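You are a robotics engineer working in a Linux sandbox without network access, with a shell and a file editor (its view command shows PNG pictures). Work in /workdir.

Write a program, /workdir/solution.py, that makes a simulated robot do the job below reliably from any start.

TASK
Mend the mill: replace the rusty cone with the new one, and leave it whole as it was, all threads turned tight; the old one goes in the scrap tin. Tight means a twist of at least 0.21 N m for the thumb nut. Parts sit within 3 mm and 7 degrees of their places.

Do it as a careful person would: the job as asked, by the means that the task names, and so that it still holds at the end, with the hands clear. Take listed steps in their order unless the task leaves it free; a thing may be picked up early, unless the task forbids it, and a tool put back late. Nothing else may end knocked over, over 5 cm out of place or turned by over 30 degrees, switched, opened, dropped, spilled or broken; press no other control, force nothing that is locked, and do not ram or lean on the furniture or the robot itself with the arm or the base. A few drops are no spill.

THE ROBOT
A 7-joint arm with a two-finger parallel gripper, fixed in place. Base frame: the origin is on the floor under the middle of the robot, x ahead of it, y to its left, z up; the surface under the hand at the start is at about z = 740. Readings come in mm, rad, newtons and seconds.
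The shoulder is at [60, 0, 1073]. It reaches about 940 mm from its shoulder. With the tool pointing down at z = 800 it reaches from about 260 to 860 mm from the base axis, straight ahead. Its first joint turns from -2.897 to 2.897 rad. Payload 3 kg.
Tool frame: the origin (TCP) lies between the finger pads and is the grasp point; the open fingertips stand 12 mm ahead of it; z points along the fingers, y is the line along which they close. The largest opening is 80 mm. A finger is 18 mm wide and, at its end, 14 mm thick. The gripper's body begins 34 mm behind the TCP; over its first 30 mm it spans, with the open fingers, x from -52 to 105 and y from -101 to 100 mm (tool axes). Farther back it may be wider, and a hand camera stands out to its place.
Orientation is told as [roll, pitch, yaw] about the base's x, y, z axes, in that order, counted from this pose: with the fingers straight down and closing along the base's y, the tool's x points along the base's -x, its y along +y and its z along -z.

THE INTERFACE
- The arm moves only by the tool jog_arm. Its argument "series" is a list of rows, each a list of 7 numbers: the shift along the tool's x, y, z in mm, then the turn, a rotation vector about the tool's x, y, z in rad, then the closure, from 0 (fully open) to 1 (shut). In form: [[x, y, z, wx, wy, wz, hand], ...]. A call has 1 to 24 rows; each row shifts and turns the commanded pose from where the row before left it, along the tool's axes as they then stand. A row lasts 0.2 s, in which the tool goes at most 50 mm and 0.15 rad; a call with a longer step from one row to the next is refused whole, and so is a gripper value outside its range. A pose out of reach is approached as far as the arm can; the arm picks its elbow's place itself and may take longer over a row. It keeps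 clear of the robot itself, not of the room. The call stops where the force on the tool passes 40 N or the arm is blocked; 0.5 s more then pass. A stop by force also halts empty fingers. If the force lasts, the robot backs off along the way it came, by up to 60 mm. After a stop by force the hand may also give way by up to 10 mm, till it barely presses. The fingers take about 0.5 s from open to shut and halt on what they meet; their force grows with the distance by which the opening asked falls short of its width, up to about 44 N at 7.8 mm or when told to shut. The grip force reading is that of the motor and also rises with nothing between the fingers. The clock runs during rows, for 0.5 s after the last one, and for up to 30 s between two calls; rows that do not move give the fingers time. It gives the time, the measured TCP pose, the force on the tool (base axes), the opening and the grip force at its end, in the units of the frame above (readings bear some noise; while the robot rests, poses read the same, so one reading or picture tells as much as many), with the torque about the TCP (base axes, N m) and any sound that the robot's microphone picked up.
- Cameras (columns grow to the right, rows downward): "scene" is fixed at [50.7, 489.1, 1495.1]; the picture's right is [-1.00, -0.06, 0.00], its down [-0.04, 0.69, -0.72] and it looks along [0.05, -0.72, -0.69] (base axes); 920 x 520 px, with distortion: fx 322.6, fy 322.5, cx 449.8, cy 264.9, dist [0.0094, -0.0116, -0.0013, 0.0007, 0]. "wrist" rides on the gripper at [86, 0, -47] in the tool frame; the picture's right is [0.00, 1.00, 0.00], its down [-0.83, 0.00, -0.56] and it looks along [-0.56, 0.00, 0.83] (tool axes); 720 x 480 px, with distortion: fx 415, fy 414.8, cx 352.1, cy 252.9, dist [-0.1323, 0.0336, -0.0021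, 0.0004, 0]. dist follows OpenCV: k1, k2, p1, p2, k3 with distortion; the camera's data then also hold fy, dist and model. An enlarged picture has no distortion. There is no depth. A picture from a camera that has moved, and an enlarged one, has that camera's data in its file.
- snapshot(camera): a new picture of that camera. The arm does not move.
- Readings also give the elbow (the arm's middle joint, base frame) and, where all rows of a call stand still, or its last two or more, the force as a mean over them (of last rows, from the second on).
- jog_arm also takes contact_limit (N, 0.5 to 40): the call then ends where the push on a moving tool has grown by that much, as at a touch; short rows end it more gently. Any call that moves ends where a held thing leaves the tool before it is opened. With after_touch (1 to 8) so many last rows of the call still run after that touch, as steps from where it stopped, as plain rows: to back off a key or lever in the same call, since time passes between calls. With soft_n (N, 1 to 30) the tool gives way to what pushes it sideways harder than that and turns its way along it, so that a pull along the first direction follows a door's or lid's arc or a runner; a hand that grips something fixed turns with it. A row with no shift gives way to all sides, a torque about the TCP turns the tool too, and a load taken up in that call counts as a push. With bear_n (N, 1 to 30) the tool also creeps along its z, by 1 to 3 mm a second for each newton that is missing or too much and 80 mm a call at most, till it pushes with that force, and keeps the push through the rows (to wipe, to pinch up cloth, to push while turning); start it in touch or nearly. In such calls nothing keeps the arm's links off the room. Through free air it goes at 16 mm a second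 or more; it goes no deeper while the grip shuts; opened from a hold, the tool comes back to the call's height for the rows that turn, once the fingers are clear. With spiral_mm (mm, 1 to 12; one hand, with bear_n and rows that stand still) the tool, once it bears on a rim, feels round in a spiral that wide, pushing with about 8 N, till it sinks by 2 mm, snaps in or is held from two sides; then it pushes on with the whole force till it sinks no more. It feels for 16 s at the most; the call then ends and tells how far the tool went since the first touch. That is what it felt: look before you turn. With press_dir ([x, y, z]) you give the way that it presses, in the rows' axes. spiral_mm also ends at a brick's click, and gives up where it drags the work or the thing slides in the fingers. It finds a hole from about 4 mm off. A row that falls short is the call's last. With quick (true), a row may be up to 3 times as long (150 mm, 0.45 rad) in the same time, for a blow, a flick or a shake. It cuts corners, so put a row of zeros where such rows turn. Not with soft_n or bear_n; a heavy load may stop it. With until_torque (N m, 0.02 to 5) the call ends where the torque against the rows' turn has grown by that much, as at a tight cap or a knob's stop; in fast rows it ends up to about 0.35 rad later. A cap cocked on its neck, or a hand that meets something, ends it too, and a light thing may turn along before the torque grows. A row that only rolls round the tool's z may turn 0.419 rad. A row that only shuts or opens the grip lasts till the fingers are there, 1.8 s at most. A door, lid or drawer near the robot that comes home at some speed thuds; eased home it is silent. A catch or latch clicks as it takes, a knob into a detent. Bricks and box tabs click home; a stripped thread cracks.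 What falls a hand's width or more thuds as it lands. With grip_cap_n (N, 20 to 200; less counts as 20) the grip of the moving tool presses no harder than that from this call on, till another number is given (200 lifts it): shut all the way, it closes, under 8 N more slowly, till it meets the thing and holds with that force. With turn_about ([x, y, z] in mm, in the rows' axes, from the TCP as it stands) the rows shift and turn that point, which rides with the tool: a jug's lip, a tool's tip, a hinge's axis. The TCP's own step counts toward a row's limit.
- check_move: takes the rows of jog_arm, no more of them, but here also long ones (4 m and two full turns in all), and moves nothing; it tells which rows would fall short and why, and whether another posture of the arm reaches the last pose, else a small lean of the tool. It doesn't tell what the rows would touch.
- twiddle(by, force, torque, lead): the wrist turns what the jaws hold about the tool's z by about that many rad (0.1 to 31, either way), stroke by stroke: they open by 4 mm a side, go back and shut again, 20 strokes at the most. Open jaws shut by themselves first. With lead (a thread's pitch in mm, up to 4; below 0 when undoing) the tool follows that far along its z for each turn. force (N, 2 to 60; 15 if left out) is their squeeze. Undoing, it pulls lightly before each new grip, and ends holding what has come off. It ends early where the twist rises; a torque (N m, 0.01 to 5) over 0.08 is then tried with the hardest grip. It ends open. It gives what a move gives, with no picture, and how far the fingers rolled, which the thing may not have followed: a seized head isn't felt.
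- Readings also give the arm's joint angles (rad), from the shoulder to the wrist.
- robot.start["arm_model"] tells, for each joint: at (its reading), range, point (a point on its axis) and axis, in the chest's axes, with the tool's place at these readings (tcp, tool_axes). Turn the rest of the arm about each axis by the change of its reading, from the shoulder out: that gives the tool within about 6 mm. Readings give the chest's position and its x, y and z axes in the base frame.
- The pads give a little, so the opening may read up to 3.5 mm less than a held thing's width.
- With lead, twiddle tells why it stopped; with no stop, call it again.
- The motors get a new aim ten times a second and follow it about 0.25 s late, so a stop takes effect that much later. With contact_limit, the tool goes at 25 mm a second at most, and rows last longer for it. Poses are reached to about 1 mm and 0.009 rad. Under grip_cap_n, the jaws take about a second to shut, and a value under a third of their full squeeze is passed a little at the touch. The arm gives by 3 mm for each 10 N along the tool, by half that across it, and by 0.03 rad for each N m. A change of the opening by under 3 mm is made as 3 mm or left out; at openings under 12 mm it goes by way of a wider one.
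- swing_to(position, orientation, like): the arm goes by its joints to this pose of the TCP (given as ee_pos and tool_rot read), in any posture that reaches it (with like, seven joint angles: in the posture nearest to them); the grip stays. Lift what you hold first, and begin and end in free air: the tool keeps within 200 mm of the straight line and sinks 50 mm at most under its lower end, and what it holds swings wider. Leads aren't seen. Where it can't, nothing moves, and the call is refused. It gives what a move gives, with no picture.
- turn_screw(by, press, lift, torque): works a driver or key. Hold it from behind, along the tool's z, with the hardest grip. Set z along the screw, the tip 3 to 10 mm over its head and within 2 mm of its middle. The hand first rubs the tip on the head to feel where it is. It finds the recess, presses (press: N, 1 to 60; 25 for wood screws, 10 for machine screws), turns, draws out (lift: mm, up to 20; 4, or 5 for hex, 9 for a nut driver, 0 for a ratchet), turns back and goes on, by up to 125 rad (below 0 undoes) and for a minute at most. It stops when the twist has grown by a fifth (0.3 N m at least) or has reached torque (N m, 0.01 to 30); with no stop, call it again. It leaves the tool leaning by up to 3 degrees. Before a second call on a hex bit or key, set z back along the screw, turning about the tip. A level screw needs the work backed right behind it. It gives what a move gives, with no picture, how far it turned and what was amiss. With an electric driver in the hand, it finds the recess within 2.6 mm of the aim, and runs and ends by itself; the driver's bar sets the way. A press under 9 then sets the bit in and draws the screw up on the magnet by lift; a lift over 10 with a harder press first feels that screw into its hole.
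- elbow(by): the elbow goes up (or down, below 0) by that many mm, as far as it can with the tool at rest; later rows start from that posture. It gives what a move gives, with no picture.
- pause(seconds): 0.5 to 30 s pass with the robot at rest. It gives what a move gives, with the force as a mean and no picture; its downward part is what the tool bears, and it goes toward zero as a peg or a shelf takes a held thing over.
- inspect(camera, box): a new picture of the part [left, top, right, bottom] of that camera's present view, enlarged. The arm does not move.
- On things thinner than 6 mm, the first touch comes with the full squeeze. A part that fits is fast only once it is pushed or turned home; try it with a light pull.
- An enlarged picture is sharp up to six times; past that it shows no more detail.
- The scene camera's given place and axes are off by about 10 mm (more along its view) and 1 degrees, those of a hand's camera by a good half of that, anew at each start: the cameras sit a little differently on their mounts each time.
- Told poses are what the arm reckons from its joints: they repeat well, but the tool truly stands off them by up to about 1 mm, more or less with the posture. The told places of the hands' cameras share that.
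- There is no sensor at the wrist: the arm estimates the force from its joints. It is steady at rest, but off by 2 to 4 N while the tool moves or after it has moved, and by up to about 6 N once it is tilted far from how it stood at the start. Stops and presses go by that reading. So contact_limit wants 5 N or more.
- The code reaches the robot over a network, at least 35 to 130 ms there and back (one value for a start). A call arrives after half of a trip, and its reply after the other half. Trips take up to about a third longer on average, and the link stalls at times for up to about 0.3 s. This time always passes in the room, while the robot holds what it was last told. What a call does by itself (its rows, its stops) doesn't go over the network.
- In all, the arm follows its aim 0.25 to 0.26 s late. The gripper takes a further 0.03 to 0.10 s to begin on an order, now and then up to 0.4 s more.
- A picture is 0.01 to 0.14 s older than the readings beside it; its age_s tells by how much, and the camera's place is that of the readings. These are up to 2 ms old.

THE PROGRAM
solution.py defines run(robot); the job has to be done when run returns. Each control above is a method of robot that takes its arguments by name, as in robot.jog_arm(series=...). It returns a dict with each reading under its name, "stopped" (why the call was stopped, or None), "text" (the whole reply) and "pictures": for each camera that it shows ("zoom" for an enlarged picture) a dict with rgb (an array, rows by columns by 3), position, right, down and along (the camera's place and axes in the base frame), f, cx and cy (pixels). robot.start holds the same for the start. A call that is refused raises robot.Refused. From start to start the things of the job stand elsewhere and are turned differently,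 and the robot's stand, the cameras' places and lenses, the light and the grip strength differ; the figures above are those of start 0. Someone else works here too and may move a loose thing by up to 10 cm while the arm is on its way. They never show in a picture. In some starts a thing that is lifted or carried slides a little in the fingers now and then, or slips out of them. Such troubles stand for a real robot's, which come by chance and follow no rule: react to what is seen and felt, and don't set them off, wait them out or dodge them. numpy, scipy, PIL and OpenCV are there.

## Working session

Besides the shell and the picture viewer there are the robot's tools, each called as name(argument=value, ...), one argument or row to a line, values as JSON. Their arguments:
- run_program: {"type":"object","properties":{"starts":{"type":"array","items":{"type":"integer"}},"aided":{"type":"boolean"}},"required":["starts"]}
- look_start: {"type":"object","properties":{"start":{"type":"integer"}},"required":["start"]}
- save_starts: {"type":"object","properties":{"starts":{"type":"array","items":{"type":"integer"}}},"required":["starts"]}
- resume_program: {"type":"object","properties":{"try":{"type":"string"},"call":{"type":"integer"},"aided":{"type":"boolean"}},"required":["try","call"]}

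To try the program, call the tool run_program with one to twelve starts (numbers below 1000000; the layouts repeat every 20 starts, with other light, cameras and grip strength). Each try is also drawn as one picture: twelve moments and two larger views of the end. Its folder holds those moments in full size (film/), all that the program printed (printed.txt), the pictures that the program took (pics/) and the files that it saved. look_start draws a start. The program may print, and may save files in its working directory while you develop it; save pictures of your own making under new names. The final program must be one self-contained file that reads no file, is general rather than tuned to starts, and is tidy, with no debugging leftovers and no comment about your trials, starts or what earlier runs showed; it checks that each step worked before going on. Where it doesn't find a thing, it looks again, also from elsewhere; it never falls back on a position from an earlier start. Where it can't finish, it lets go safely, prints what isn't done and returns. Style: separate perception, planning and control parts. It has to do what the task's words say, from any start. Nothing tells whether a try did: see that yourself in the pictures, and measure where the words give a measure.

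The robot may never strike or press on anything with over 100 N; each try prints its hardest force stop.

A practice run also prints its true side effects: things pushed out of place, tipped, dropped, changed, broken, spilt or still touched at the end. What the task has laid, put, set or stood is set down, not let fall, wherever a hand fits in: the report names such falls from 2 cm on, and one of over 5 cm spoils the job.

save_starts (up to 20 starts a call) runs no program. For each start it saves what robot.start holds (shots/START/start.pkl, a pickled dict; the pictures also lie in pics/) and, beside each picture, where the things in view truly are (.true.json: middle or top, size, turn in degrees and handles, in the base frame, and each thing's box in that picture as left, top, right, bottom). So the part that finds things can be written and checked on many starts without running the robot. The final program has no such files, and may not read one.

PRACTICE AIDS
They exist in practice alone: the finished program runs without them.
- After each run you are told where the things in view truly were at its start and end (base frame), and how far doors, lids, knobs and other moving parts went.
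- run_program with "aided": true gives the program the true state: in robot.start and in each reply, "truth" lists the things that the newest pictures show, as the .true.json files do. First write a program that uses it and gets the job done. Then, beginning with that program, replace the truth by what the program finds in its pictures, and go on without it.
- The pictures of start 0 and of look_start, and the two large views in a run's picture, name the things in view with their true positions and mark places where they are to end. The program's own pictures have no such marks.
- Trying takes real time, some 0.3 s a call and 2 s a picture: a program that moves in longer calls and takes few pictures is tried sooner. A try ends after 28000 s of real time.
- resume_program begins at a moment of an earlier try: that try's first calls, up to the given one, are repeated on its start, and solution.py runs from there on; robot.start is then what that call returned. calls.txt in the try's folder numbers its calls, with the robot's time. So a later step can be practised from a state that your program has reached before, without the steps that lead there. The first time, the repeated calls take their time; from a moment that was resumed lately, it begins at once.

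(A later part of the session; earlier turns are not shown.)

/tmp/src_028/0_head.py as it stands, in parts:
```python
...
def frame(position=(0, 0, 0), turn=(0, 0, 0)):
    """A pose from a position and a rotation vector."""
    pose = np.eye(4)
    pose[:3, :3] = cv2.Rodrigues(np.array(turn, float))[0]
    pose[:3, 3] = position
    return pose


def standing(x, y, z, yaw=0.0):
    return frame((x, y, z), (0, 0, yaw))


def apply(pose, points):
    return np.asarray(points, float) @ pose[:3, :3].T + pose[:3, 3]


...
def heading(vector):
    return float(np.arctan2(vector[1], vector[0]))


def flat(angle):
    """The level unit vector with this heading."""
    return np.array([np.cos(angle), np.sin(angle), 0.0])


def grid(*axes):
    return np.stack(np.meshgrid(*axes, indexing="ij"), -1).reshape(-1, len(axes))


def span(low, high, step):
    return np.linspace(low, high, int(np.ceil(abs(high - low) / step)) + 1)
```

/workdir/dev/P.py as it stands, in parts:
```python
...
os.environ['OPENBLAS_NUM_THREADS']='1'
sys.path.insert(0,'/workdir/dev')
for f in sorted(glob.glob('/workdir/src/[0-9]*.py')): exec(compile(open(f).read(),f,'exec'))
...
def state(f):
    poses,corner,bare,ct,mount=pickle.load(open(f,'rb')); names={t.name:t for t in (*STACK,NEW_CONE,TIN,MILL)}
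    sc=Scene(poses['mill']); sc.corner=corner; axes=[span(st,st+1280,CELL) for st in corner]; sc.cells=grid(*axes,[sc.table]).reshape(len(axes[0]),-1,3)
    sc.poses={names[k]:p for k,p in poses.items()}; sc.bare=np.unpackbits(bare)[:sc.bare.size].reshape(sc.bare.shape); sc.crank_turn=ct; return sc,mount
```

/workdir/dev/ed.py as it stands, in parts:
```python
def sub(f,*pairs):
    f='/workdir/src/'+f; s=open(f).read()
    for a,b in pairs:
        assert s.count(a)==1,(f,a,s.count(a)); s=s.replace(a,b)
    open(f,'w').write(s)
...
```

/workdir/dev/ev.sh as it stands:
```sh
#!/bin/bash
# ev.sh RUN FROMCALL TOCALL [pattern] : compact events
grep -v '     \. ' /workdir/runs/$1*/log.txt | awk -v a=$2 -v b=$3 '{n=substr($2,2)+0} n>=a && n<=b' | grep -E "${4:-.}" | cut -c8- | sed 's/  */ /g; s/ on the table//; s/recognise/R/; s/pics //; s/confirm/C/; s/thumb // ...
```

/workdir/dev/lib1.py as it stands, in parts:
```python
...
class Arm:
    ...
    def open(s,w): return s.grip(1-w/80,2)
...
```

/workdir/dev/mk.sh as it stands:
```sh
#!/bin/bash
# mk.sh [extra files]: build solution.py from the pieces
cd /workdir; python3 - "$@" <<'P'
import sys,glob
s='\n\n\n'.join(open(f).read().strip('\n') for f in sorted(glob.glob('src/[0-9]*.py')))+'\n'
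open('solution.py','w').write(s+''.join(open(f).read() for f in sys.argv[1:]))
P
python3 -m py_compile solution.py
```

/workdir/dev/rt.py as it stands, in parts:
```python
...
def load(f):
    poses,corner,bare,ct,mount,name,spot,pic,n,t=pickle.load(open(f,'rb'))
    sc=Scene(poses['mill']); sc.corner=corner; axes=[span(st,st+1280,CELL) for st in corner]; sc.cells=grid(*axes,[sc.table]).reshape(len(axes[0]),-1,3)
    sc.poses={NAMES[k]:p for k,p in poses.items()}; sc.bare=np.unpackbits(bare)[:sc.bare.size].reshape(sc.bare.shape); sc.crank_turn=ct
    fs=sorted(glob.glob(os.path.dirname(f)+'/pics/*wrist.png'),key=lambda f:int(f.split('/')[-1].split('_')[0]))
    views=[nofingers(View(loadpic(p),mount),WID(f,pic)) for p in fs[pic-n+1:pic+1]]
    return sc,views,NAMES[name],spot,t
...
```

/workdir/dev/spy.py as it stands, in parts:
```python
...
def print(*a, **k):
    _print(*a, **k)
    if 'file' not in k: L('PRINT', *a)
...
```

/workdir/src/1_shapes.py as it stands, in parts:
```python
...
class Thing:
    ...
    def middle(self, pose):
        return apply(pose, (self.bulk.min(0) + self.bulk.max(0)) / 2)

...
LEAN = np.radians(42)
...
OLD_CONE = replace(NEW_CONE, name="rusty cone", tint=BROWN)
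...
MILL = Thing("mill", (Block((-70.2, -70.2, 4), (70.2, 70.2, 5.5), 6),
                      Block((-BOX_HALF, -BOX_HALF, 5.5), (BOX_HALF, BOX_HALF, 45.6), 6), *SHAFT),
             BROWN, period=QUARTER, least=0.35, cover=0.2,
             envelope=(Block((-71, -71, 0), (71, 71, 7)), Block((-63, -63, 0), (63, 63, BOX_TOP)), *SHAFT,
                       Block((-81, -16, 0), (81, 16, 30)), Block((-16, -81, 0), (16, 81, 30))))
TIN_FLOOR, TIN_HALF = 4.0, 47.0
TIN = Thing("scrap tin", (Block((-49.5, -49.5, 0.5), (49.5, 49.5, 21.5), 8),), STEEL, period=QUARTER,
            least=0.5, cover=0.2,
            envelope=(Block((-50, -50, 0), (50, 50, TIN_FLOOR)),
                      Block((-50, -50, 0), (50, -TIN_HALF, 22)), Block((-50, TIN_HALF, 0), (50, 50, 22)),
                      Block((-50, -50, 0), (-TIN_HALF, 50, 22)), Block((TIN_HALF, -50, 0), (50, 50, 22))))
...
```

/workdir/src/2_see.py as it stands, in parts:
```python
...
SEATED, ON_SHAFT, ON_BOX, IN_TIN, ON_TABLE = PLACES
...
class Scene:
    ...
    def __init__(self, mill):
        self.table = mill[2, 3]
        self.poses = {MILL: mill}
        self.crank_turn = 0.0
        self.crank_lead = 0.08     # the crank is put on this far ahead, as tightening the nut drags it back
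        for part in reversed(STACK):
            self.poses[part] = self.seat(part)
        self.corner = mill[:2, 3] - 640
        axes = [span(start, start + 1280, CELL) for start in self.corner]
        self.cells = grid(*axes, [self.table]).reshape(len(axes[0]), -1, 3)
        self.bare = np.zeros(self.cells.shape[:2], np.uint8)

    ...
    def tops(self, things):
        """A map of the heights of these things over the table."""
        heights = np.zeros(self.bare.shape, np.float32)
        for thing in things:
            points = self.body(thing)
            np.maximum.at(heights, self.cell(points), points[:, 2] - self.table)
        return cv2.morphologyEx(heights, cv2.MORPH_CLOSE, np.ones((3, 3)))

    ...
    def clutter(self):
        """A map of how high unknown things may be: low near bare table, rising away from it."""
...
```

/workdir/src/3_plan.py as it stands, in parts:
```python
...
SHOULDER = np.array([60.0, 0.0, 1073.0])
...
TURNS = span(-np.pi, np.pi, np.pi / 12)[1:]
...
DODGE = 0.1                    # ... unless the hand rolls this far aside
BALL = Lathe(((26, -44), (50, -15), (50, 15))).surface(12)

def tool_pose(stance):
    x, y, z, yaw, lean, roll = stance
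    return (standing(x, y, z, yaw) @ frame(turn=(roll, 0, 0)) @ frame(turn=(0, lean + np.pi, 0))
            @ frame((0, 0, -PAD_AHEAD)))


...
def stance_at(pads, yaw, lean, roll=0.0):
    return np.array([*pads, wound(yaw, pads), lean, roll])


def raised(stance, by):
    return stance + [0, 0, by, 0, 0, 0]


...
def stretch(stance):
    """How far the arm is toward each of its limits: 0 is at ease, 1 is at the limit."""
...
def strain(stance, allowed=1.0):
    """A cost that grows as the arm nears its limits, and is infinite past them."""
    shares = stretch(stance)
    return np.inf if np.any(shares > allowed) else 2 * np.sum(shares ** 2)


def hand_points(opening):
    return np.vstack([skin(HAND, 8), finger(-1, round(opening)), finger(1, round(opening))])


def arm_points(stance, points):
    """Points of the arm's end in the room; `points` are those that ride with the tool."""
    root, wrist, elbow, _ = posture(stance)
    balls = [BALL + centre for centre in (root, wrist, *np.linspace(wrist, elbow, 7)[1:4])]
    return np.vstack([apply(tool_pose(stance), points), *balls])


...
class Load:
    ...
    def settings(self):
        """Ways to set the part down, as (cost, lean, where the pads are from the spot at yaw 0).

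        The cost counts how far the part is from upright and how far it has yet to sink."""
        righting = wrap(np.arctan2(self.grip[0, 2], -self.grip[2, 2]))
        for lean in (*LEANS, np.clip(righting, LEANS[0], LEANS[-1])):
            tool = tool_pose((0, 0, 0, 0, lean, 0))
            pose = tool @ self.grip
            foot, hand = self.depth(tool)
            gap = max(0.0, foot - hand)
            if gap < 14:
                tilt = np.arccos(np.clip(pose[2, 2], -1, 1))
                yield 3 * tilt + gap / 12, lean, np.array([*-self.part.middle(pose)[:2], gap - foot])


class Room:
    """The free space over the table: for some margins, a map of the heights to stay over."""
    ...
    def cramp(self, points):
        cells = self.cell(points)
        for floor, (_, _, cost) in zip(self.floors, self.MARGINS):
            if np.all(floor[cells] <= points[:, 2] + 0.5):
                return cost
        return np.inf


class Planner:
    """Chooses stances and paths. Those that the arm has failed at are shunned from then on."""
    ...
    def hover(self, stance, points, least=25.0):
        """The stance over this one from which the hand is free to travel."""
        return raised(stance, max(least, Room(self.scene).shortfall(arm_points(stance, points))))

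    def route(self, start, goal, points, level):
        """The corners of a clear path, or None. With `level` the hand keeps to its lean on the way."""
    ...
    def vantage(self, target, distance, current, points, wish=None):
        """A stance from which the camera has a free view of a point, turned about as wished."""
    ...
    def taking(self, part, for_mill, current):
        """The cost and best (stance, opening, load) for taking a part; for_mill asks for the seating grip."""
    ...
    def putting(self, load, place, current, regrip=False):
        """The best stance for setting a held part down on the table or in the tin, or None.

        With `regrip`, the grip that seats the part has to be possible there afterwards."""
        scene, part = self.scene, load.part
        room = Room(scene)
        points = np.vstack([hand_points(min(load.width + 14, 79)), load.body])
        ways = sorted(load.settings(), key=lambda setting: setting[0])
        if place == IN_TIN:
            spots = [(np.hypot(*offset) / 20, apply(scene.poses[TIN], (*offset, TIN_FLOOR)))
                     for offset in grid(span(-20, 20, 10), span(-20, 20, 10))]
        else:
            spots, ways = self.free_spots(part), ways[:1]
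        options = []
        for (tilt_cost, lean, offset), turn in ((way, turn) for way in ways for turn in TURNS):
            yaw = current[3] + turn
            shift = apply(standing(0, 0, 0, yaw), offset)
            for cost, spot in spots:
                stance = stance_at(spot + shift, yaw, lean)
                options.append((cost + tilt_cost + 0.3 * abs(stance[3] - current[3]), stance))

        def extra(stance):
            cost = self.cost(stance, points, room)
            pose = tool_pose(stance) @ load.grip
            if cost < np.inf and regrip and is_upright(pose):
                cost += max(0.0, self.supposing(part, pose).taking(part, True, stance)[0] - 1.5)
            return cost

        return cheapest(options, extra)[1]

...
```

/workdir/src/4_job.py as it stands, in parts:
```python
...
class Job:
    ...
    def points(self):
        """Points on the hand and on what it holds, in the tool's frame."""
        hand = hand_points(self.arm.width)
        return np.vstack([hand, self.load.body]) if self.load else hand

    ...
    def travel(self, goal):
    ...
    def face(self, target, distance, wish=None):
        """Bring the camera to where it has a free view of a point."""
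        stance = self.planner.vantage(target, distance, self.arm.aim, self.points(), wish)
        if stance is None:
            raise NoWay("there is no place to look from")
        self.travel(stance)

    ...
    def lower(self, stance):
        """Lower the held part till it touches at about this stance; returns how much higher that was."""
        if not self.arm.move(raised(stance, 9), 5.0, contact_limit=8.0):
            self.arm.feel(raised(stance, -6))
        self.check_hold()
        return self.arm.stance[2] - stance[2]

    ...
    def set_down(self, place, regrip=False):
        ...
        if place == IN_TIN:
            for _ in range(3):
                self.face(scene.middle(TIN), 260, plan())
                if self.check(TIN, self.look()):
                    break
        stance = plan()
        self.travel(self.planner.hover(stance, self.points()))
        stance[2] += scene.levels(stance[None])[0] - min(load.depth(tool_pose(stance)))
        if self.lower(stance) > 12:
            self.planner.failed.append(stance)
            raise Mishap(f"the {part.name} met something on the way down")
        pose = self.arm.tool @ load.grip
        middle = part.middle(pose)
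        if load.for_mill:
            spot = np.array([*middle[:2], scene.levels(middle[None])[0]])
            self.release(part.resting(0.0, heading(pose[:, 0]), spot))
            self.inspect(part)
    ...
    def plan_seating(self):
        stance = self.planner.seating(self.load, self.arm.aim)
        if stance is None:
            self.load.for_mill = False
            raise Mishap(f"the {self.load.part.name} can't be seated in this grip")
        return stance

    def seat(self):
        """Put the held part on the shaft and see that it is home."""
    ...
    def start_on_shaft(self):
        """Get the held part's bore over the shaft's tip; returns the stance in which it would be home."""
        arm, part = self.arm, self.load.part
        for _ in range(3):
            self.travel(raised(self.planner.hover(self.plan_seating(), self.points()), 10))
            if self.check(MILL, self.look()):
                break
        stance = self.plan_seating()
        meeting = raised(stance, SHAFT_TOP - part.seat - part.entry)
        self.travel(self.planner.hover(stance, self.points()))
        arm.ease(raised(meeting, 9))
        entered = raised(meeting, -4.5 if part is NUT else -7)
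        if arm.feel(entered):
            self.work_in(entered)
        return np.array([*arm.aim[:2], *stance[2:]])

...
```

run_program(
  starts=[12,14,16,1,5,19],
  aided=true,
)

```text
start 12: the program ran to its end; ended at 1372 s after 564 calls; force stops 0; side effects: none; picture: runs/031_start12/film.png
truly, at the start (base frame, mm): cone middle [826.0, 128.0, 752.0], turned -168.0 degrees; mill housing middle [710.0, 125.0, 814.0], turned -90.0 degrees; seed hopper middle [710.0, 125.0, 852.0], turned -90.0 degrees; hopper lid middle [710.0, 125.0, 886.0], turned -90.0 degrees; mill crank middle [710.0, 94.0, 915.0], turned -90.0 degrees; thumb nut middle [710.0, 125.0, 919.0], turned -90.0 degrees; scrap tin top [696.0, 383.0, 744.0], turned -78.0 degrees
truly, at the end (base frame, mm): mill housing middle [709.0, 125.0, 814.0], turned -89.0 degrees; seed hopper middle [708.0, 126.0, 852.0], turned 120.0 degrees; hopper lid middle [709.0, 125.0, 886.0], turned -91.0 degrees; mill crank middle [708.0, 94.0, 915.0], turned -93.0 degrees; thumb nut middle [710.0, 125.0, 919.0], turned -60.0 degrees; rusty cone middle [696.0, 383.0, 756.0], turned 135.0 degrees; scrap tin top [696.0, 383.0, 744.0], turned -78.0 degrees; poppy mill middle [705.0, 125.0, 832.0], turned -90.0 degrees; red slider middle [655.0, -15.0, 753.0], turned -100.0 degrees; mill leaflet middle [970.0, -10.0, 873.0], turned -90.0 degrees; scrap tin middle [696.0, 383.0, 751.0], turned -78.0 degrees; swivel cover middle [475.0, 285.0, 752.0], turned -92.0 degrees
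The mill is mended and the rusty cone is in the scrap tin.

start 14: the program ran to its end; ended at 1215 s after 541 calls; force stops 0; side effects: none; picture: runs/031_start14/film.png
truly, at the start (base frame, mm): cone middle [780.0, -23.0, 752.0], turned 140.0 degrees; mill housing middle [660.0, 75.0, 814.0], turned -90.0 degrees; seed hopper middle [660.0, 75.0, 852.0], turned -90.0 degrees; hopper lid middle [660.0, 75.0, 886.0], turned -90.0 degrees; mill crank middle [660.0, 44.0, 915.0], turned -90.0 degrees; thumb nut middle [660.0, 75.0, 919.0], turned -90.0 degrees; scrap tin top [726.0, 257.0, 744.0], turned -114.0 degrees; swivel cover middle [425.0, 235.0, 752.0], turned -92.0 degrees
truly, at the end (base frame, mm): mill housing middle [659.0, 76.0, 814.0], turned 5.0 degrees; seed hopper middle [659.0, 76.0, 852.0], turned -90.0 degrees; hopper lid middle [659.0, 76.0, 886.0], turned -90.0 degrees; mill crank middle [658.0, 45.0, 915.0], turned -95.0 degrees; thumb nut middle [660.0, 75.0, 919.0], turned 8.0 degrees; rusty cone middle [726.0, 256.0, 756.0], turned -120.0 degrees; scrap tin top [726.0, 257.0, 744.0], turned -114.0 degrees; poppy mill middle [655.0, 75.0, 832.0], turned -90.0 degrees; red slider middle [605.0, -65.0, 753.0], turned -100.0 degrees; scrap tin middle [726.0, 257.0, 751.0], turned -114.0 degrees; mill leaflet middle [939.0, -61.0, 873.0], turned -92.0 degrees; swivel cover middle [425.0, 235.0, 752.0], turned -92.0 degrees
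Trying again: the arm was stopped in row 4: the held thing left the tool; the commanded pose is now the measured one.
Trying again: the arm was stopped in row 3: the held thing left the tool; the commanded pose is now the measured one.
The mill is mended and the rusty cone is in the scrap tin.

start 16: the program ran to its end; ended at 1068 s after 467 calls; force stops 0; side effects: none; picture: runs/031_start16/film.png
truly, at the start (base frame, mm): cone middle [741.0, 174.0, 752.0], turned 7.0 degrees; mill housing middle [660.0, 325.0, 814.0], turned -90.0 degrees; seed hopper middle [660.0, 325.0, 852.0], turned -90.0 degrees; hopper lid middle [660.0, 325.0, 886.0], turned -90.0 degrees; mill crank middle [660.0, 294.0, 915.0], turned -90.0 degrees; thumb nut middle [660.0, 325.0, 919.0], turned -90.0 degrees; scrap tin top [642.0, 535.0, 744.0], turned -121.0 degrees
truly, at the end (base frame, mm): mill housing middle [660.0, 325.0, 814.0], turned -93.0 degrees; seed hopper middle [660.0, 325.0, 852.0], turned -92.0 degrees; hopper lid middle [660.0, 325.0, 886.0], turned -90.0 degrees; mill crank middle [659.0, 294.0, 915.0], turned -92.0 degrees; thumb nut middle [659.0, 325.0, 919.0], turned -129.0 degrees; rusty cone middle [641.0, 536.0, 756.0], turned -45.0 degrees; scrap tin top [642.0, 535.0, 744.0], turned -121.0 degrees; poppy mill middle [654.0, 325.0, 832.0], turned -90.0 degrees; mill leaflet middle [913.0, 270.0, 873.0], turned -93.0 degrees; red slider middle [605.0, 185.0, 753.0], turned -100.0 degrees; scrap tin middle [642.0, 535.0, 751.0], turned -121.0 degrees; swivel cover middle [425.0, 485.0, 752.0], turned -92.0 degrees
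The mill is mended and the rusty cone is in the scrap tin.

start 1: the program ran to its end; ended at 1227 s after 517 calls; force stops 0; side effects: none; picture: runs/031_start1/film.png
truly, at the start (base frame, mm): cone middle [783.0, 230.0, 752.0], turned 35.0 degrees; mill housing middle [660.0, 225.0, 814.0], turned -90.0 degrees; seed hopper middle [660.0, 225.0, 852.0], turned -90.0 degrees; hopper lid middle [660.0, 225.0, 886.0], turned -90.0 degrees; mill crank middle [660.0, 194.0, 915.0], turned -90.0 degrees; thumb nut middle [660.0, 225.0, 919.0], turned -90.0 degrees; scrap tin top [669.0, 493.0, 744.0], turned -83.0 degrees; swivel cover middle [425.0, 385.0, 752.0], turned -92.0 degrees
truly, at the end (base frame, mm): mill housing middle [661.0, 225.0, 814.0], turned -90.0 degrees; seed hopper middle [661.0, 225.0, 852.0], turned -91.0 degrees; hopper lid middle [660.0, 225.0, 886.0], turned -92.0 degrees; mill crank middle [659.0, 195.0, 915.0], turned -92.0 degrees; thumb nut middle [660.0, 225.0, 919.0], turned 53.0 degrees; rusty cone middle [670.0, 494.0, 756.0], turned 118.0 degrees; scrap tin top [669.0, 493.0, 744.0], turned -83.0 degrees; poppy mill middle [655.0, 225.0, 832.0], turned -90.0 degrees; red slider middle [605.0, 85.0, 753.0], turned -100.0 degrees; mill leaflet middle [937.0, 147.0, 873.0], turned -90.0 degrees; scrap tin middle [669.0, 493.0, 751.0], turned -83.0 degrees; swivel cover middle [425.0, 385.0, 752.0], turned -92.0 degrees
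Trying again: the fingers missed the lid.
The mill is mended and the rusty cone is in the scrap tin.

start 5: the program ran to its end; ended at 686 s after 241 calls; force stops 0; side effects: none; picture: runs/031_start5/film.png
truly, at the start (base frame, mm): cone middle [710.0, 81.0, 752.0], turned -7.0 degrees; mill housing middle [660.0, 225.0, 814.0], turned -90.0 degrees; seed hopper middle [660.0, 225.0, 852.0], turned -90.0 degrees; hopper lid middle [660.0, 225.0, 886.0], turned -90.0 degrees; mill crank middle [660.0, 194.0, 915.0], turned -90.0 degrees; thumb nut middle [660.0, 225.0, 919.0], turned -90.0 degrees; scrap tin top [854.0, 392.0, 744.0], turned -94.0 degrees; swivel cover middle [425.0, 385.0, 752.0], turned -92.0 degrees
truly, at the end (base frame, mm): cone middle [710.0, 81.0, 752.0], turned -7.0 degrees; grinding ring middle [482.0, 485.0, 753.0], turned -90.0 degrees; mill housing middle [501.0, 24.0, 766.0], turned -90.0 degrees; feed worm middle [421.0, 204.0, 767.0], turned -90.0 degrees; seed hopper middle [501.0, 145.0, 768.0], turned -90.0 degrees; hopper lid middle [500.0, 286.0, 752.0], turned -90.0 degrees; mill crank middle [673.0, -34.0, 757.0], turned -99.0 degrees; thumb nut middle [558.0, 404.0, 749.0], turned 130.0 degrees; rusty cone middle [360.0, 284.0, 752.0], turned -48.0 degrees; scrap tin top [854.0, 392.0, 744.0], turned -94.0 degrees; swivel cover middle [425.0, 385.0, 752.0], turned -92.0 degrees; poppy mill middle [655.0, 225.0, 832.0], turned -90.0 degrees; red slider middle [605.0, 85.0, 753.0], turned -100.0 degrees
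Trying again: the arm was stopped in row 6: the held thing left the tool; the commanded pose is now the measured one.
Trying again: there is no room to put the rusty cone in the tin.
Trying again: there is no room to put the rusty cone in the tin.
Trying again: there is no room to put the rusty cone in the tin.
Trying again: there is no room to put the rusty cone in the tin.
Trying again: there is no room to put the rusty cone in the tin.
Trying again: there is no room to put the rusty cone in the tin.
Trying again: there is no room to put the rusty cone in the tin.
Trying again: there is no room to put the rusty cone in the tin.
Trying again: there is no room to put the rusty cone in the tin.
Trying again: there is no room to put the rusty cone in the tin.
Trying again: there is no room to put the rusty cone in the tin.
Trying again: there is no room to put the rusty cone in the tin.
Trying again: there is no room to put the rusty cone in the tin.
Trying again: there is no room to put the rusty cone in the tin.
Stopped: the rusty cone is not in the tin. Not done: the rusty cone is not in the tin; the new cone is not seated; the grinding ring is not seated; the housing is not seated; the feed worm is not seated; the hopper is not seated; the lid is not seated; the crank is not seated; the thumb nut is not seated.

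start 19: the program ran to its end; ended at 1113 s after 471 calls; force stops 0; side effects: none; picture: runs/031_start19/film.png
truly, at the start (base frame, mm): cone middle [669.0, -94.0, 752.0], turned 179.0 degrees; mill housing middle [660.0, 75.0, 814.0], turned -90.0 degrees; seed hopper middle [660.0, 75.0, 852.0], turned -90.0 degrees; hopper lid middle [660.0, 75.0, 886.0], turned -90.0 degrees; mill crank middle [660.0, 44.0, 915.0], turned -90.0 degrees; thumb nut middle [660.0, 75.0, 919.0], turned -90.0 degrees; scrap tin top [838.0, 270.0, 744.0], turned -83.0 degrees
truly, at the end (base frame, mm): mill housing middle [660.0, 76.0, 814.0], turned -90.0 degrees; seed hopper middle [661.0, 76.0, 852.0], turned -89.0 degrees; hopper lid middle [660.0, 76.0, 886.0], turned -91.0 degrees; mill crank middle [660.0, 45.0, 915.0], turned -91.0 degrees; thumb nut middle [660.0, 76.0, 919.0], turned -146.0 degrees; rusty cone middle [837.0, 273.0, 756.0], turned -29.0 degrees; scrap tin top [838.0, 270.0, 744.0], turned -83.0 degrees; poppy mill middle [655.0, 76.0, 832.0], turned -90.0 degrees; mill leaflet middle [887.0, -34.0, 873.0], turned -96.0 degrees; red slider middle [605.0, -65.0, 753.0], turned -100.0 degrees; scrap tin middle [838.0, 270.0, 751.0], turned -83.0 degrees; swivel cover middle [425.0, 235.0, 752.0], turned -92.0 degrees
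The mill is mended and the rusty cone is in the scrap tin.
```

```bash
cd /workdir; W=170 dev/ev.sh 031_start5 185 250 | head -40; echo; W=140 dev/ev.sh 031_start12 0 600 'bring|grasp|find|False|unwind|work_in|crank error|cpu' | head -70
```

```text
#188 C grinding ring True pic 27 [482.6 484.6 740. ] sup 0.90 err [0.6 -0.4 -0. ] tilt 0/0
#188 == bring rusty cone in the tin
#188 == take rusty cone in the tin False
#191 C mill True pic 28 [660.5 224.9 740. ] sup 0.76 -0.2 
#191 grasp rusty cone mill [660.5 224.9 809. ] [119.8 42. 5.7] 58
#201 == set_down in the tin
#201 PRINT there is no room to put the rusty cone in the tin.
#201 == recover
#203 == set_down in the tin
#203 PRINT there is no room to put the rusty cone in the tin.
#203 == recover
#205 == set_down in the tin
#205 PRINT there is no room to put the rusty cone in the tin.
#205 == recover
#207 == set_down in the tin
#207 PRINT there is no room to put the rusty cone in the tin.
#207 == recover
#209 == set_down in the tin
#209 PRINT there is no room to put the rusty cone in the tin.
#209 == recover
#211 == set_down in the tin
#211 PRINT there is no room to put the rusty cone in the tin.
#211 == recover
#213 == set_down in the tin
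#213 PRINT there is no room to put the rusty cone in the tin.
#213 == recover
#215 == set_down in the tin
#215 PRINT there is no room to put the rusty cone in the tin.
#215 == recover
#217 == set_down in the tin
#217 PRINT there is no room to put the rusty cone in the tin.
#217 == recover
#219 == set_down in the tin
#219 PRINT there is no room to put the rusty cone in the tin.
#219 == recover
#221 == set_down in the tin
#221 PRINT there is no room to put the rusty cone in the tin.
#221 == recover
#223 == set_down in the tin
#223 PRINT there is no room to put the rusty cone in the tin.

#27 == bring nut
#27 == take nut False
#30 grasp nut mill [709.9 125.2 921.9] [150. 0. 0.] 48
#57 == bring crank
#57 == take crank False
#61 grasp crank mill [709.7 124.2 909.3] [-77.7 0. 0. ] 42
#78 == bring lid
#78 == take lid False
#81 grasp lid mill [709.6 125.3 895.4] [-74.6 0. 0. ] 42
#98 == bring hopper
#98 == take hopper False
#101 grasp hopper mill [709.6 125.1 873.4] [-74.5 42. 0. ] 77
#118 == bring feed worm
#118 == take feed worm False
#121 grasp feed worm mill [709.9 125.1 860.4] [-74.5 42. 0. ] 38
#139 == bring housing
#139 == take housing False
#142 grasp housing mill [709.9 125. 841.4] [-74.5 42. 0. ] 56
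#160 == bring grinding ring
#160 == take grinding ring False
#163 grasp grinding ring mill [709.8 125. 825.9] [-74.4 42. 0. ] 72
#181 == bring rusty cone in the tin
#181 == take rusty cone in the tin False
#184 grasp rusty cone mill [709.6 125.1 809.4] [-74.5 42. 5.7] 58
#210 == bring new cone seated
#210 == take new cone seated False
#213 grasp new cone any [825.3 128.3 754.4] [15. 4. 0.] 58
#230 == find new cone
#243 == take new cone seated False
#246 grasp new cone mill [552.1 366. 756.4] [119.9 42. 0. ] 58
#269 == bring grinding ring seated
#269 == take grinding ring seated False
#273 grasp grinding ring mill [429.7 127.2 772.9] [105.4 42. 0. ] 72
#296 == bring housing seated
#296 == take housing seated False
#301 grasp housing mill [610.6 -134.2 793.4] [90.5 42. 0. ] 56
#312 C mill False pic 39 [709.9 125. 740.4] sup 0.00 0.4 
#312 == find mill
#327 C mill False pic 44 [709.9 124.9 740.4] sup 0.00 0.6 
#327 == find mill
#342 C mill False pic 49 [710.1 125.1 740.4] sup 0.00 0.6 
#342 == find mill
#366 == bring feed worm seated
#366 == take feed worm seated False
#370 grasp feed worm mill [548.6 -54.6 783.4] [-59.7 42. 0. ] 38
#392 == bring hopper seated
#392 == take hopper seated False
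#395 grasp hopper mill [549.6 45.1 789.4] [-74.7 42. 0. ] 77
#406 C mill False pic 59 [710.3 125.1 740.4] sup 0.00 0.5 
#406 == find mill
#421 C mill False pic 64 [710.1 125. 740.4] sup 0.00 0.5 
#421 == find mill
#437 C mill False pic 69 [710.3 125.2 740.4] sup 0.00 0.5 
#437 == find mill
#461 == bring lid seated
#461 == take lid seated False
#464 grasp lid mill [529.4 186.1 761.4] [135.6 0. 0. ] 42
#486 == bring crank seated
#486 == take crank seated False
#491 grasp crank mill [709.8 -102.6 751.4] [-83.7 0. 0. ] 42
#513 == bring nut seated
#513 == take nut seated False
#516 grasp nut mill [609.3 265.3 751.9] [-61.7 0. 0. ] 48
#552 == find crank
#564 crank error -3.4
#564 cpu 213.808119446
```

```bash
cd /workdir; cat dev/pv.py; grep -c "confirm mill False" runs/031_*/log.txt; grep -h "confirm mill" runs/031_start{1,14,16,19}/log.txt | awk '{for(i=1;i<=NF;i++) if($i=="sup") printf "%s ", $(i+1)} END {print ""}'; python3 dev/pv.py 031_start12 39 59
```

```text
import sys,glob,cv2,numpy as np
# pv.py RUN n n n : tile wrist pictures (numbers as in log 'pic n')
d=glob.glob('/workdir/runs/'+sys.argv[1]+'*')[0]; fs=sorted(glob.glob(d+'/pics/*wrist.png'),key=lambda f:int(f.split('/')[-1].split('_')[0]))
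off=1 if fs and fs[0].split('/')[-1].startswith('000') else 0
ims=[]
for a in sys.argv[2:]:
    im=cv2.imread(fs[int(a)-1+off]); cv2.putText(im,a,(5,25),0,0.9,(0,255,0),2); ims.append(cv2.resize(im,(540,360),interpolation=cv2.INTER_AREA) if len(sys.argv)>6 else im)
c=3 if len(ims)>4 else 2
while len(ims)%c: ims.append(ims[0]*0)
cv2.imwrite('/workdir/v/a.png',np.vstack([np.hstack(ims[i:i+c]) for i in range(0,len(ims),c)]))
runs/031_start1/log.txt:0
runs/031_start12/log.txt:6
runs/031_start14/log.txt:0
runs/031_start16/log.txt:0
runs/031_start19/log.txt:0
runs/031_start5/log.txt:0
0.70 0.67 0.74 0.71 0.75 0.78 0.75 0.75 0.83 0.66 0.86 0.73 0.87 0.77 0.74 0.71 0.85 0.71 0.61 0.68 0.70 0.67 0.63 0.78 0.77 0.72 0.70 0.67 0.70 0.77 0.80 0.77 0.71 0.82 0.73 0.84 0.71 0.86 0.79 0.84 0.73 0.88 0.71 0.65 0.71 0.68 0.68 0.51 0.69 0.67 0.69 0.56 0.68 0.69 0.72 0.81 0.79 0.77 0.80 0.67 0.87 0.70 0.86 0.78 0.81 0.71 0.86 0.67 0.60 0.69 0.68 0.55 0.52 0.62 0.64 0.70 0.68 0.72 0.73 0.78 0.83 0.80 0.79 0.75 0.66 0.81 0.71 0.81 0.76 0.77 0.73 0.89 0.71 0.68 0.72 0.69 0.68 0.64 0.64 0.70 
```

View /workdir/v/a.png

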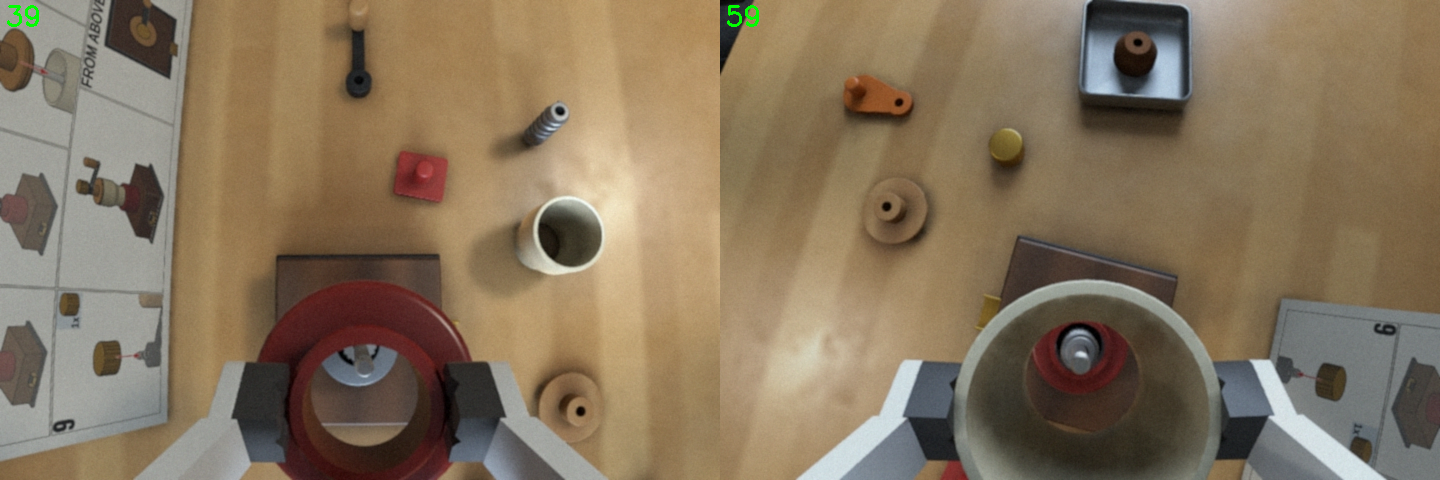

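```bash
cd /workdir/dev; cat > /tmp/t.py <<'E'
import sys; sys.path.insert(0,'/workdir/dev')
from P import *
sc,_=state('/workdir/runs/031_start5/state188.pkl'); pl=Planner(sc); cur=stance_at((660,225,1000),2.09,LEAN)
c,(st,op,load)=pl.taking(OLD_CONE,True,cur); print(st,np.degrees(st[3:]))
load.grip=np.linalg.inv(tool_pose(st*[1,1,1,1,1,0]))@sc.poses[OLD_CONE]
del sc.poses[OLD_CONE]
print([(round(c,2),round(np.degrees(l))) for c,l,o in load.settings()])
room=Room(sc); pts=np.vstack([hand_points(54),load.body])
for c,lean,off in load.settings():
    row=''
    for yaw in TURNS:
        best=' '
        for o in grid(span(-20,20,10),span(-20,20,10)):
            s=stance_at(apply(sc.poses[TIN],(*o,TIN_FLOOR))+apply(standing(0,0,0,yaw),off),yaw,lean)
            a=max(strain(s),strain(raised(s,40)))<np.inf; b=room.cramp(arm_points(s,pts))<np.inf
            k='O' if a and b else 'r' if a else 'f' if b else '.'
            if ' .frO'.index(k)>' .frO'.index(best): best=k
        row+=best
    print(round(np.degrees(lean)),row)
print(np.degrees(TURNS).round())
h=np.maximum(sc.clutter(),sc.tops(sc.poses)); im=cv2.applyColorMap(np.clip(h*2,0,255).astype(np.uint8),cv2.COLORMAP_VIRIDIS)[::-1,::-1]; cv2.imwrite('/workdir/v/a.png',im)
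for lean in (-30,-20,-10,0,15,30,42):
    print(lean,''.join('O' if strain(stance_at((854,392,756),y,np.radians(lean)))<np.inf else '.' for y in TURNS))
E
python3 /tmp/t.py
```

```text
[660.71 225.02 808.95   2.09   0.73   0.1 ] [119.81  42.     5.73]
[(np.float64(3.77), -30), (np.float64(3.25), -20), (np.float64(2.72), -10), (np.float64(2.41), -4), (np.float64(2.2), 0), (np.float64(1.99), 4), (np.float64(1.78), 8), (np.float64(1.41), 15), (np.float64(0.63), 30), (np.float64(0.0), 42), (np.float64(0.42), 50), (np.float64(0.96), 58), (np.float64(0.0), 42)]
-30 .fffffffff.rrrrr..ffff.f
-20 ffffffffffffffffffffffff
-10 ffffffffff.fffffffffffff
-4 ffff.f.fff.fffffffffffff
0 ffff.f.fff.f.fff.fffff.f
4 ffff.f.fffff.fff.fffff.f
8 .fffff.fff.f.fff.fffff.f
15 .fff.f.fff.f.fff.f.ff..f
30 rr.....fff...fff...ff..r
42 rrr.................f.rr
50 .......f..............r.
58 ......................rr
42 rrr.................f.rr
[-165. -150. -135. -120. -105.  -90.  -75.  -60.  -45.  -30.  -15.    0.   15.   30.   45.   60.   75.   90.  105.  120.  135.  150.  165.  180.]
-30 ........................
-20 ........................
-10 ........................
0 ........................
15 ........................
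30 ........................
42 ........................
```

View /workdir/v/a.png

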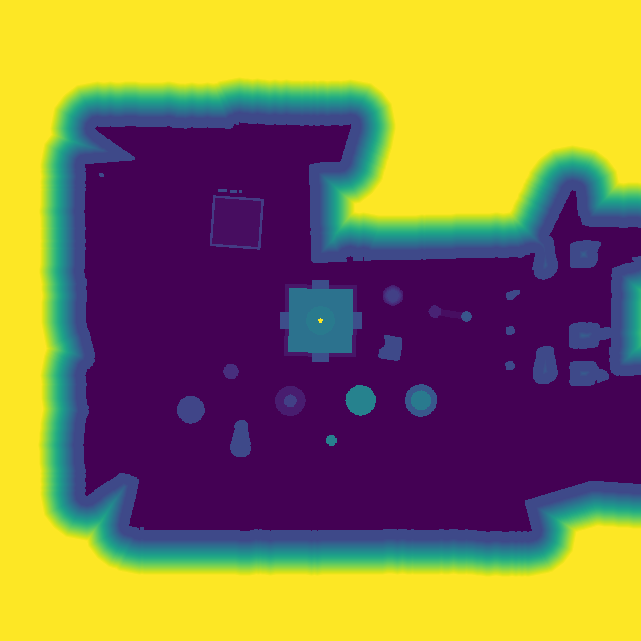

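```bash
cd /workdir/dev; cat > /tmp/e.py <<'E'
import sys; sys.path.insert(0,'/workdir/dev')
from ed import *
sub('3_plan.py',
('''        points = np.vstack([hand_points(min(load.width + 14, 79)), load.body])
''','''        points = np.vstack([hand_points(min(load.width + (4 if place == IN_TIN else 14), 79)), load.body])
'''))
sub('4_job.py',
('''            self.travel(raised(self.planner.hover(self.plan_seating(), self.points()), 10))
''','''            self.face(self.scene.middle(MILL), 270, self.plan_seating())
'''))
E
python3 /tmp/e.py; cat > /tmp/t.py <<'E'
import sys; sys.path.insert(0,'/workdir/dev')
from P import *
from multiprocessing import Pool
def one(a):
    f,d=a
    sc,_=state(f); pl=Planner(sc); cur=stance_at((660,225,1000),2.09,LEAN)
    sc.poses[OLD_CONE]=sc.seat(OLD_CONE)
    c,(st,op,load)=pl.taking(OLD_CONE,True,cur)
    load.grip=np.linalg.inv(tool_pose(st*[1,1,1,1,1,0]))@sc.poses[OLD_CONE]; del sc.poses[OLD_CONE]
    p=sc.poses[TIN][:3,3]; sc.poses[TIN]=frame(d*flat(heading(p-SHOULDER)))@sc.poses[TIN]
    s=pl.putting(load,IN_TIN,st)
    if s is None: return f.split('/')[-2],d,None
    pts=np.vstack([hand_points(40),load.body]); v=pl.vantage(sc.middle(TIN),260,st,pts,s); h=pl.hover(s,pts)
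    return f.split('/')[-2],d,(s[:3]-sc.poses[TIN][:3,3]).round(),np.degrees(s[3:5]).round(),stretch(s).max().round(2),stretch(h).max().round(2),v is not None and pl.route(v,h,pts,True) is not None
fs=['/workdir/runs/031_start5/state188.pkl',*[sorted(glob.glob(f'/workdir/runs/031_start{k}/state*.pkl'),key=lambda f:int(f.split('state')[-1][:-4]))[7] for k in (19,1,16)]]
with Pool(2) as P_:
    for r in P_.map(one,[(f,d) for f in fs for d in (0,20,40,70,100)]): print(*r)
E
python3 /tmp/t.py
```

```text
031_start5 0 [-20.   1.  20.] [180.  42.] 1.0 0.91 True
031_start5 20 None
031_start5 40 None
031_start5 70 None
031_start5 100 None
031_start19 0 [ 0.  0. 20.] [150.  42.] 0.75 0.68 True
031_start19 20 [-0.  0. 20.] [165.  42.] 0.81 0.73 True
031_start19 40 [-10.  -1.  20.] [165.  42.] 0.9 0.8 True
031_start19 70 None
031_start19 100 None
031_start1 0 [ 0.  0. 20.] [165.  42.] 0.44 0.36 True
031_start1 20 [ 0.  0. 20.] [165.  42.] 0.63 0.56 True
031_start1 40 [ 0.  0. 20.] [180.  42.] 0.67 0.57 True
031_start1 70 [-23.  -3.  29.] [ 15. -20.] 0.88 0.81 True
031_start1 100 None
031_start16 0 [-0.  0. 20.] [180.  42.] 0.38 0.3 True
031_start16 20 [-0.  0. 20.] [195.  42.] 0.65 0.64 True
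031_start16 40 [-5. -8. 24.] [225.  30.] 0.87 0.82 True
031_start16 70 None
031_start16 100 None
```

```bash
cd /workdir/dev; cat > /tmp/e.py <<'E'
import sys; sys.path.insert(0,'/workdir/dev')
from ed import *
sub('3_plan.py',
('''            spots = [(np.hypot(*offset) / 20, apply(scene.poses[TIN], (*offset, TIN_FLOOR)))
                     for offset in grid(span(-20, 20, 10), span(-20, 20, 10))]
''','''            spots = [(np.hypot(x, y) / 20 + short / 4, apply(scene.poses[TIN], (x, y, TIN_FLOOR + short)))
                     for x, y, short in grid(span(-21, 21, 11), span(-21, 21, 11), (0, SHORT_DROP))]
'''),
('''BALL = Lathe''','''SHORT_DROP = 14.0              # the farthest that a part may have to sink when the fingers open
BALL = Lathe'''),
('''if gap < 14:''','''if gap < SHORT_DROP:'''))
sub('4_job.py',
('''        if self.lower(stance) > 12:''','''        if self.lower(stance) > SHORT_DROP:'''))
E
python3 /tmp/e.py; time python3 /tmp/t.py; python3 - <<'E'
import pickle,glob
print({tuple(pickle.load(open(f,'rb'))['chest position']) for f in glob.glob('/workdir/shots/*/start.pkl')})
E
```

```text
031_start5 0 [-21.   1.  20.] [180.  42.] 0.99 0.91 True
031_start5 20 [-26. -21.  42.] [ 30. -30.] 1.0 0.94 True
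031_start5 40 None
031_start5 70 None
031_start5 100 None
031_start19 0 [ 0.  0. 20.] [150.  42.] 0.75 0.68 True
031_start19 20 [-0.  0. 20.] [165.  42.] 0.81 0.73 True
031_start19 40 [-10.  -1.  20.] [165.  42.] 0.9 0.8 True
031_start19 70 None
031_start19 100 None
031_start1 0 [ 0.  0. 20.] [165.  42.] 0.44 0.36 True
031_start1 20 [ 0.  0. 20.] [165.  42.] 0.63 0.56 True
031_start1 40 [ 0.  0. 20.] [180.  42.] 0.67 0.57 True
031_start1 70 [-24.  -3.  29.] [ 15. -20.] 0.87 0.8 True
031_start1 100 [ -0. -23.  42.] [ 45. -30.] 0.96 0.9 True
031_start16 0 [-0.  0. 20.] [180.  42.] 0.38 0.3 True
031_start16 20 [-0.  0. 20.] [195.  42.] 0.65 0.64 True
031_start16 40 [-5. -8. 24.] [225.  30.] 0.87 0.82 True
031_start16 70 [  6. -32.  43.] [ 75. -20.] 1.0 0.95 True
031_start16 100 [-17.  -6.  42.] [ 45. -30.] 0.99 0.93 True
{(0.1, -0.1, 1073.0), (0.1, 0.0, 1073.0), (0.1, -0.1, 1073.1), (-0.1, -0.1, 1073.3), (-0.0, -0.1, 1073.1), (-0.2, 0.1, 1073.0), (-0.0, -0.0, 1073.1), (-0.1, -0.0, 1073.0), (0.0, -0.0, 1072.9), (-0.0, 0.1, 1072.9), (-0.1, -0.1, 1073.0), (-0.1, 0.2, 1073.1), (-0.1, -0.2, 1073.0), (-0.1, -0.0, 1073.2), (0.1, -0.0, 1073.3)}
real	1m40.442s
user	2m59.596s
sys	0m0.365s
```

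```bash
cd /workdir; dev/mk.sh dev/spy.py; W=150 dev/ev.sh 031_start1/ 0 600 'PRINT|find|R |recognise|unwind|work_in|crank error' 2>/dev/null | head; for s in 1 14; do echo "-- $s"; grep -E 'PRINT|== find|recognise|unwind|work_in|crank error|changes' runs/031_start$s/log.txt | cut -c8- | sed 's/  */ /g' | cut -c1-190; done; for d in runs/031_*; do awk '/ q3 /{q=$(NF-2); if(q<0)q=-q; if(q>m)m=q; e=$NF; if(min==""||e<min)min=e} END{print m, min}' $d/log.txt; done
```

```text
-- 1
#27 recognise crank True pics 4 6 spot [659.7 224.7 916.1] true [660.0, 194.0, 915.0] 0 -90.0 sup [56. 64. 67. 57. 64. 59.] on the shaft err [-0.3 -0.5 0.5] tilt 0/1 yaw -90.0/-90
#231 == find new cone
#244 recognise new cone True pics 28 4 spot [480.5 484.3 754.2] true [481.0, 485.0, 752.0] 0 34.0 sup [50. 64. 68. 63.] on the table err [ 0.5 -0.5 0.9] tilt 0/0 yaw 34.0/-0
#371 == work_in [659.2 223.3 873.8 -1.1 0.7 0. ]
#388 PRINT Trying again: the fingers missed the lid.
#391 == find lid
#403 recognise lid False pics 48 4 spot [499.9 287.3 753.1] true [439.0, 256.0, 752.0] 0 -76.0
#406 changes lid pic 52 ref 2 [(430, 246, 753)] true [439.0, 256.0, 752.0]
#418 recognise lid True pics 53 4 spot [430.5 246.1 753.1] true [439.0, 256.0, 752.0] 0 -76.0 sup [80. 72. 69. 70.] on the table err [0.8 0.4 0.9] tilt 0/0 yaw -76.0/0
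#505 == find crank
#517 recognise crank True pics 67 4 spot [660.4 225.6 912.4] true [659.0, 195.0, 915.0] 0 -92.0 sup [61. 58. 69. 53.] seated err [ 0.1 -0.8 0. ] tilt 0/2 yaw -92.0/-92
#517 crank error -2.4
#517 PRINT The mill is mended and the rusty cone is in the scrap tin.
-- 14
#27 recognise crank True pics 4 6 spot [659.5 74.4 914.7] true [660.0, 44.0, 915.0] 0 -90.0 sup [57. 67. 63. 59. 68. 58.] on the shaft err [-0.5 -0.8 -1. ] tilt 0/1 yaw -90.0/-90
#46 PRINT Trying again: the arm was stopped in row 4: the held thing left the tool; the commanded pose is now the measured one.
#49 == find thumb nut
#54 changes thumb nut pic 11 ref 1 [(626, 131, 796)] true [626.0, 132.0, 797.0]
#68 recognise thumb nut True pics 12 4 spot [626.3 131.6 796.1] true [626.0, 132.0, 797.0] 0 -31.0 sup [78. 79. 76. 73.] on the box err [-0. -0.5 -0.5] tilt 0/0 yaw -31.0/0
#84 == find thumb nut
#99 recognise thumb nut True pics 16 4 spot [499.7 93. 748.1] true [500.0, 93.0, 749.0] 0 -32.0 sup [80. 79. 83. 79.] on the table err [-0. -0.4 -0.5] tilt 0/0 yaw -32.0/0
#269 == find new cone
#281 recognise new cone True pics 36 4 spot [699.6 -86. 751.5] true [700.0, -85.0, 752.0] 0 125.0 sup [44. 56. 64. 59.] on the table err [-1. -0.4 -0.5] tilt 0/0 yaw 125.0/-15
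#348 PRINT Trying again: the arm was stopped in row 3: the held thing left the tool; the commanded pose is now the measured one.
#351 == find housing
#354 changes housing pic 47 ref 3 [(499, -147, 765), (455, -76, 765)] true [501.0, -147.0, 766.0]
#366 recognise housing True pics 48 4 spot [ 499.7 -147.5 765.7] true [501.0, -147.0, 766.0] 0 -84.0 sup [85. 77. 75. 77.] on the table err [-0.2 -0.4 -0.5] tilt 0/0 yaw -84.0/0
#528 == find crank
#541 recognise crank True pics 71 4 spot [659. 74.4 910.2] true [658.0, 45.0, 915.0] 0 -95.0 sup [60. 56. 67. 59.] seated err [-1.2 -1.1 0.2] tilt 0/1 yaw -95.0/-94
#541 crank error -4.1
#541 PRINT The mill is mended and the rusty cone is in the scrap tin.
0.9 1117
1 1077
0.9 1169
0.8 1143
0.8 1094
0.8 1182
```

```bash
cd /workdir; sed -i 's/self.crank_lead = 0.08 /self.crank_lead = 0.11 /' src/2_see.py; dev/mk.sh dev/spy.py
```

```text
(no output)
```

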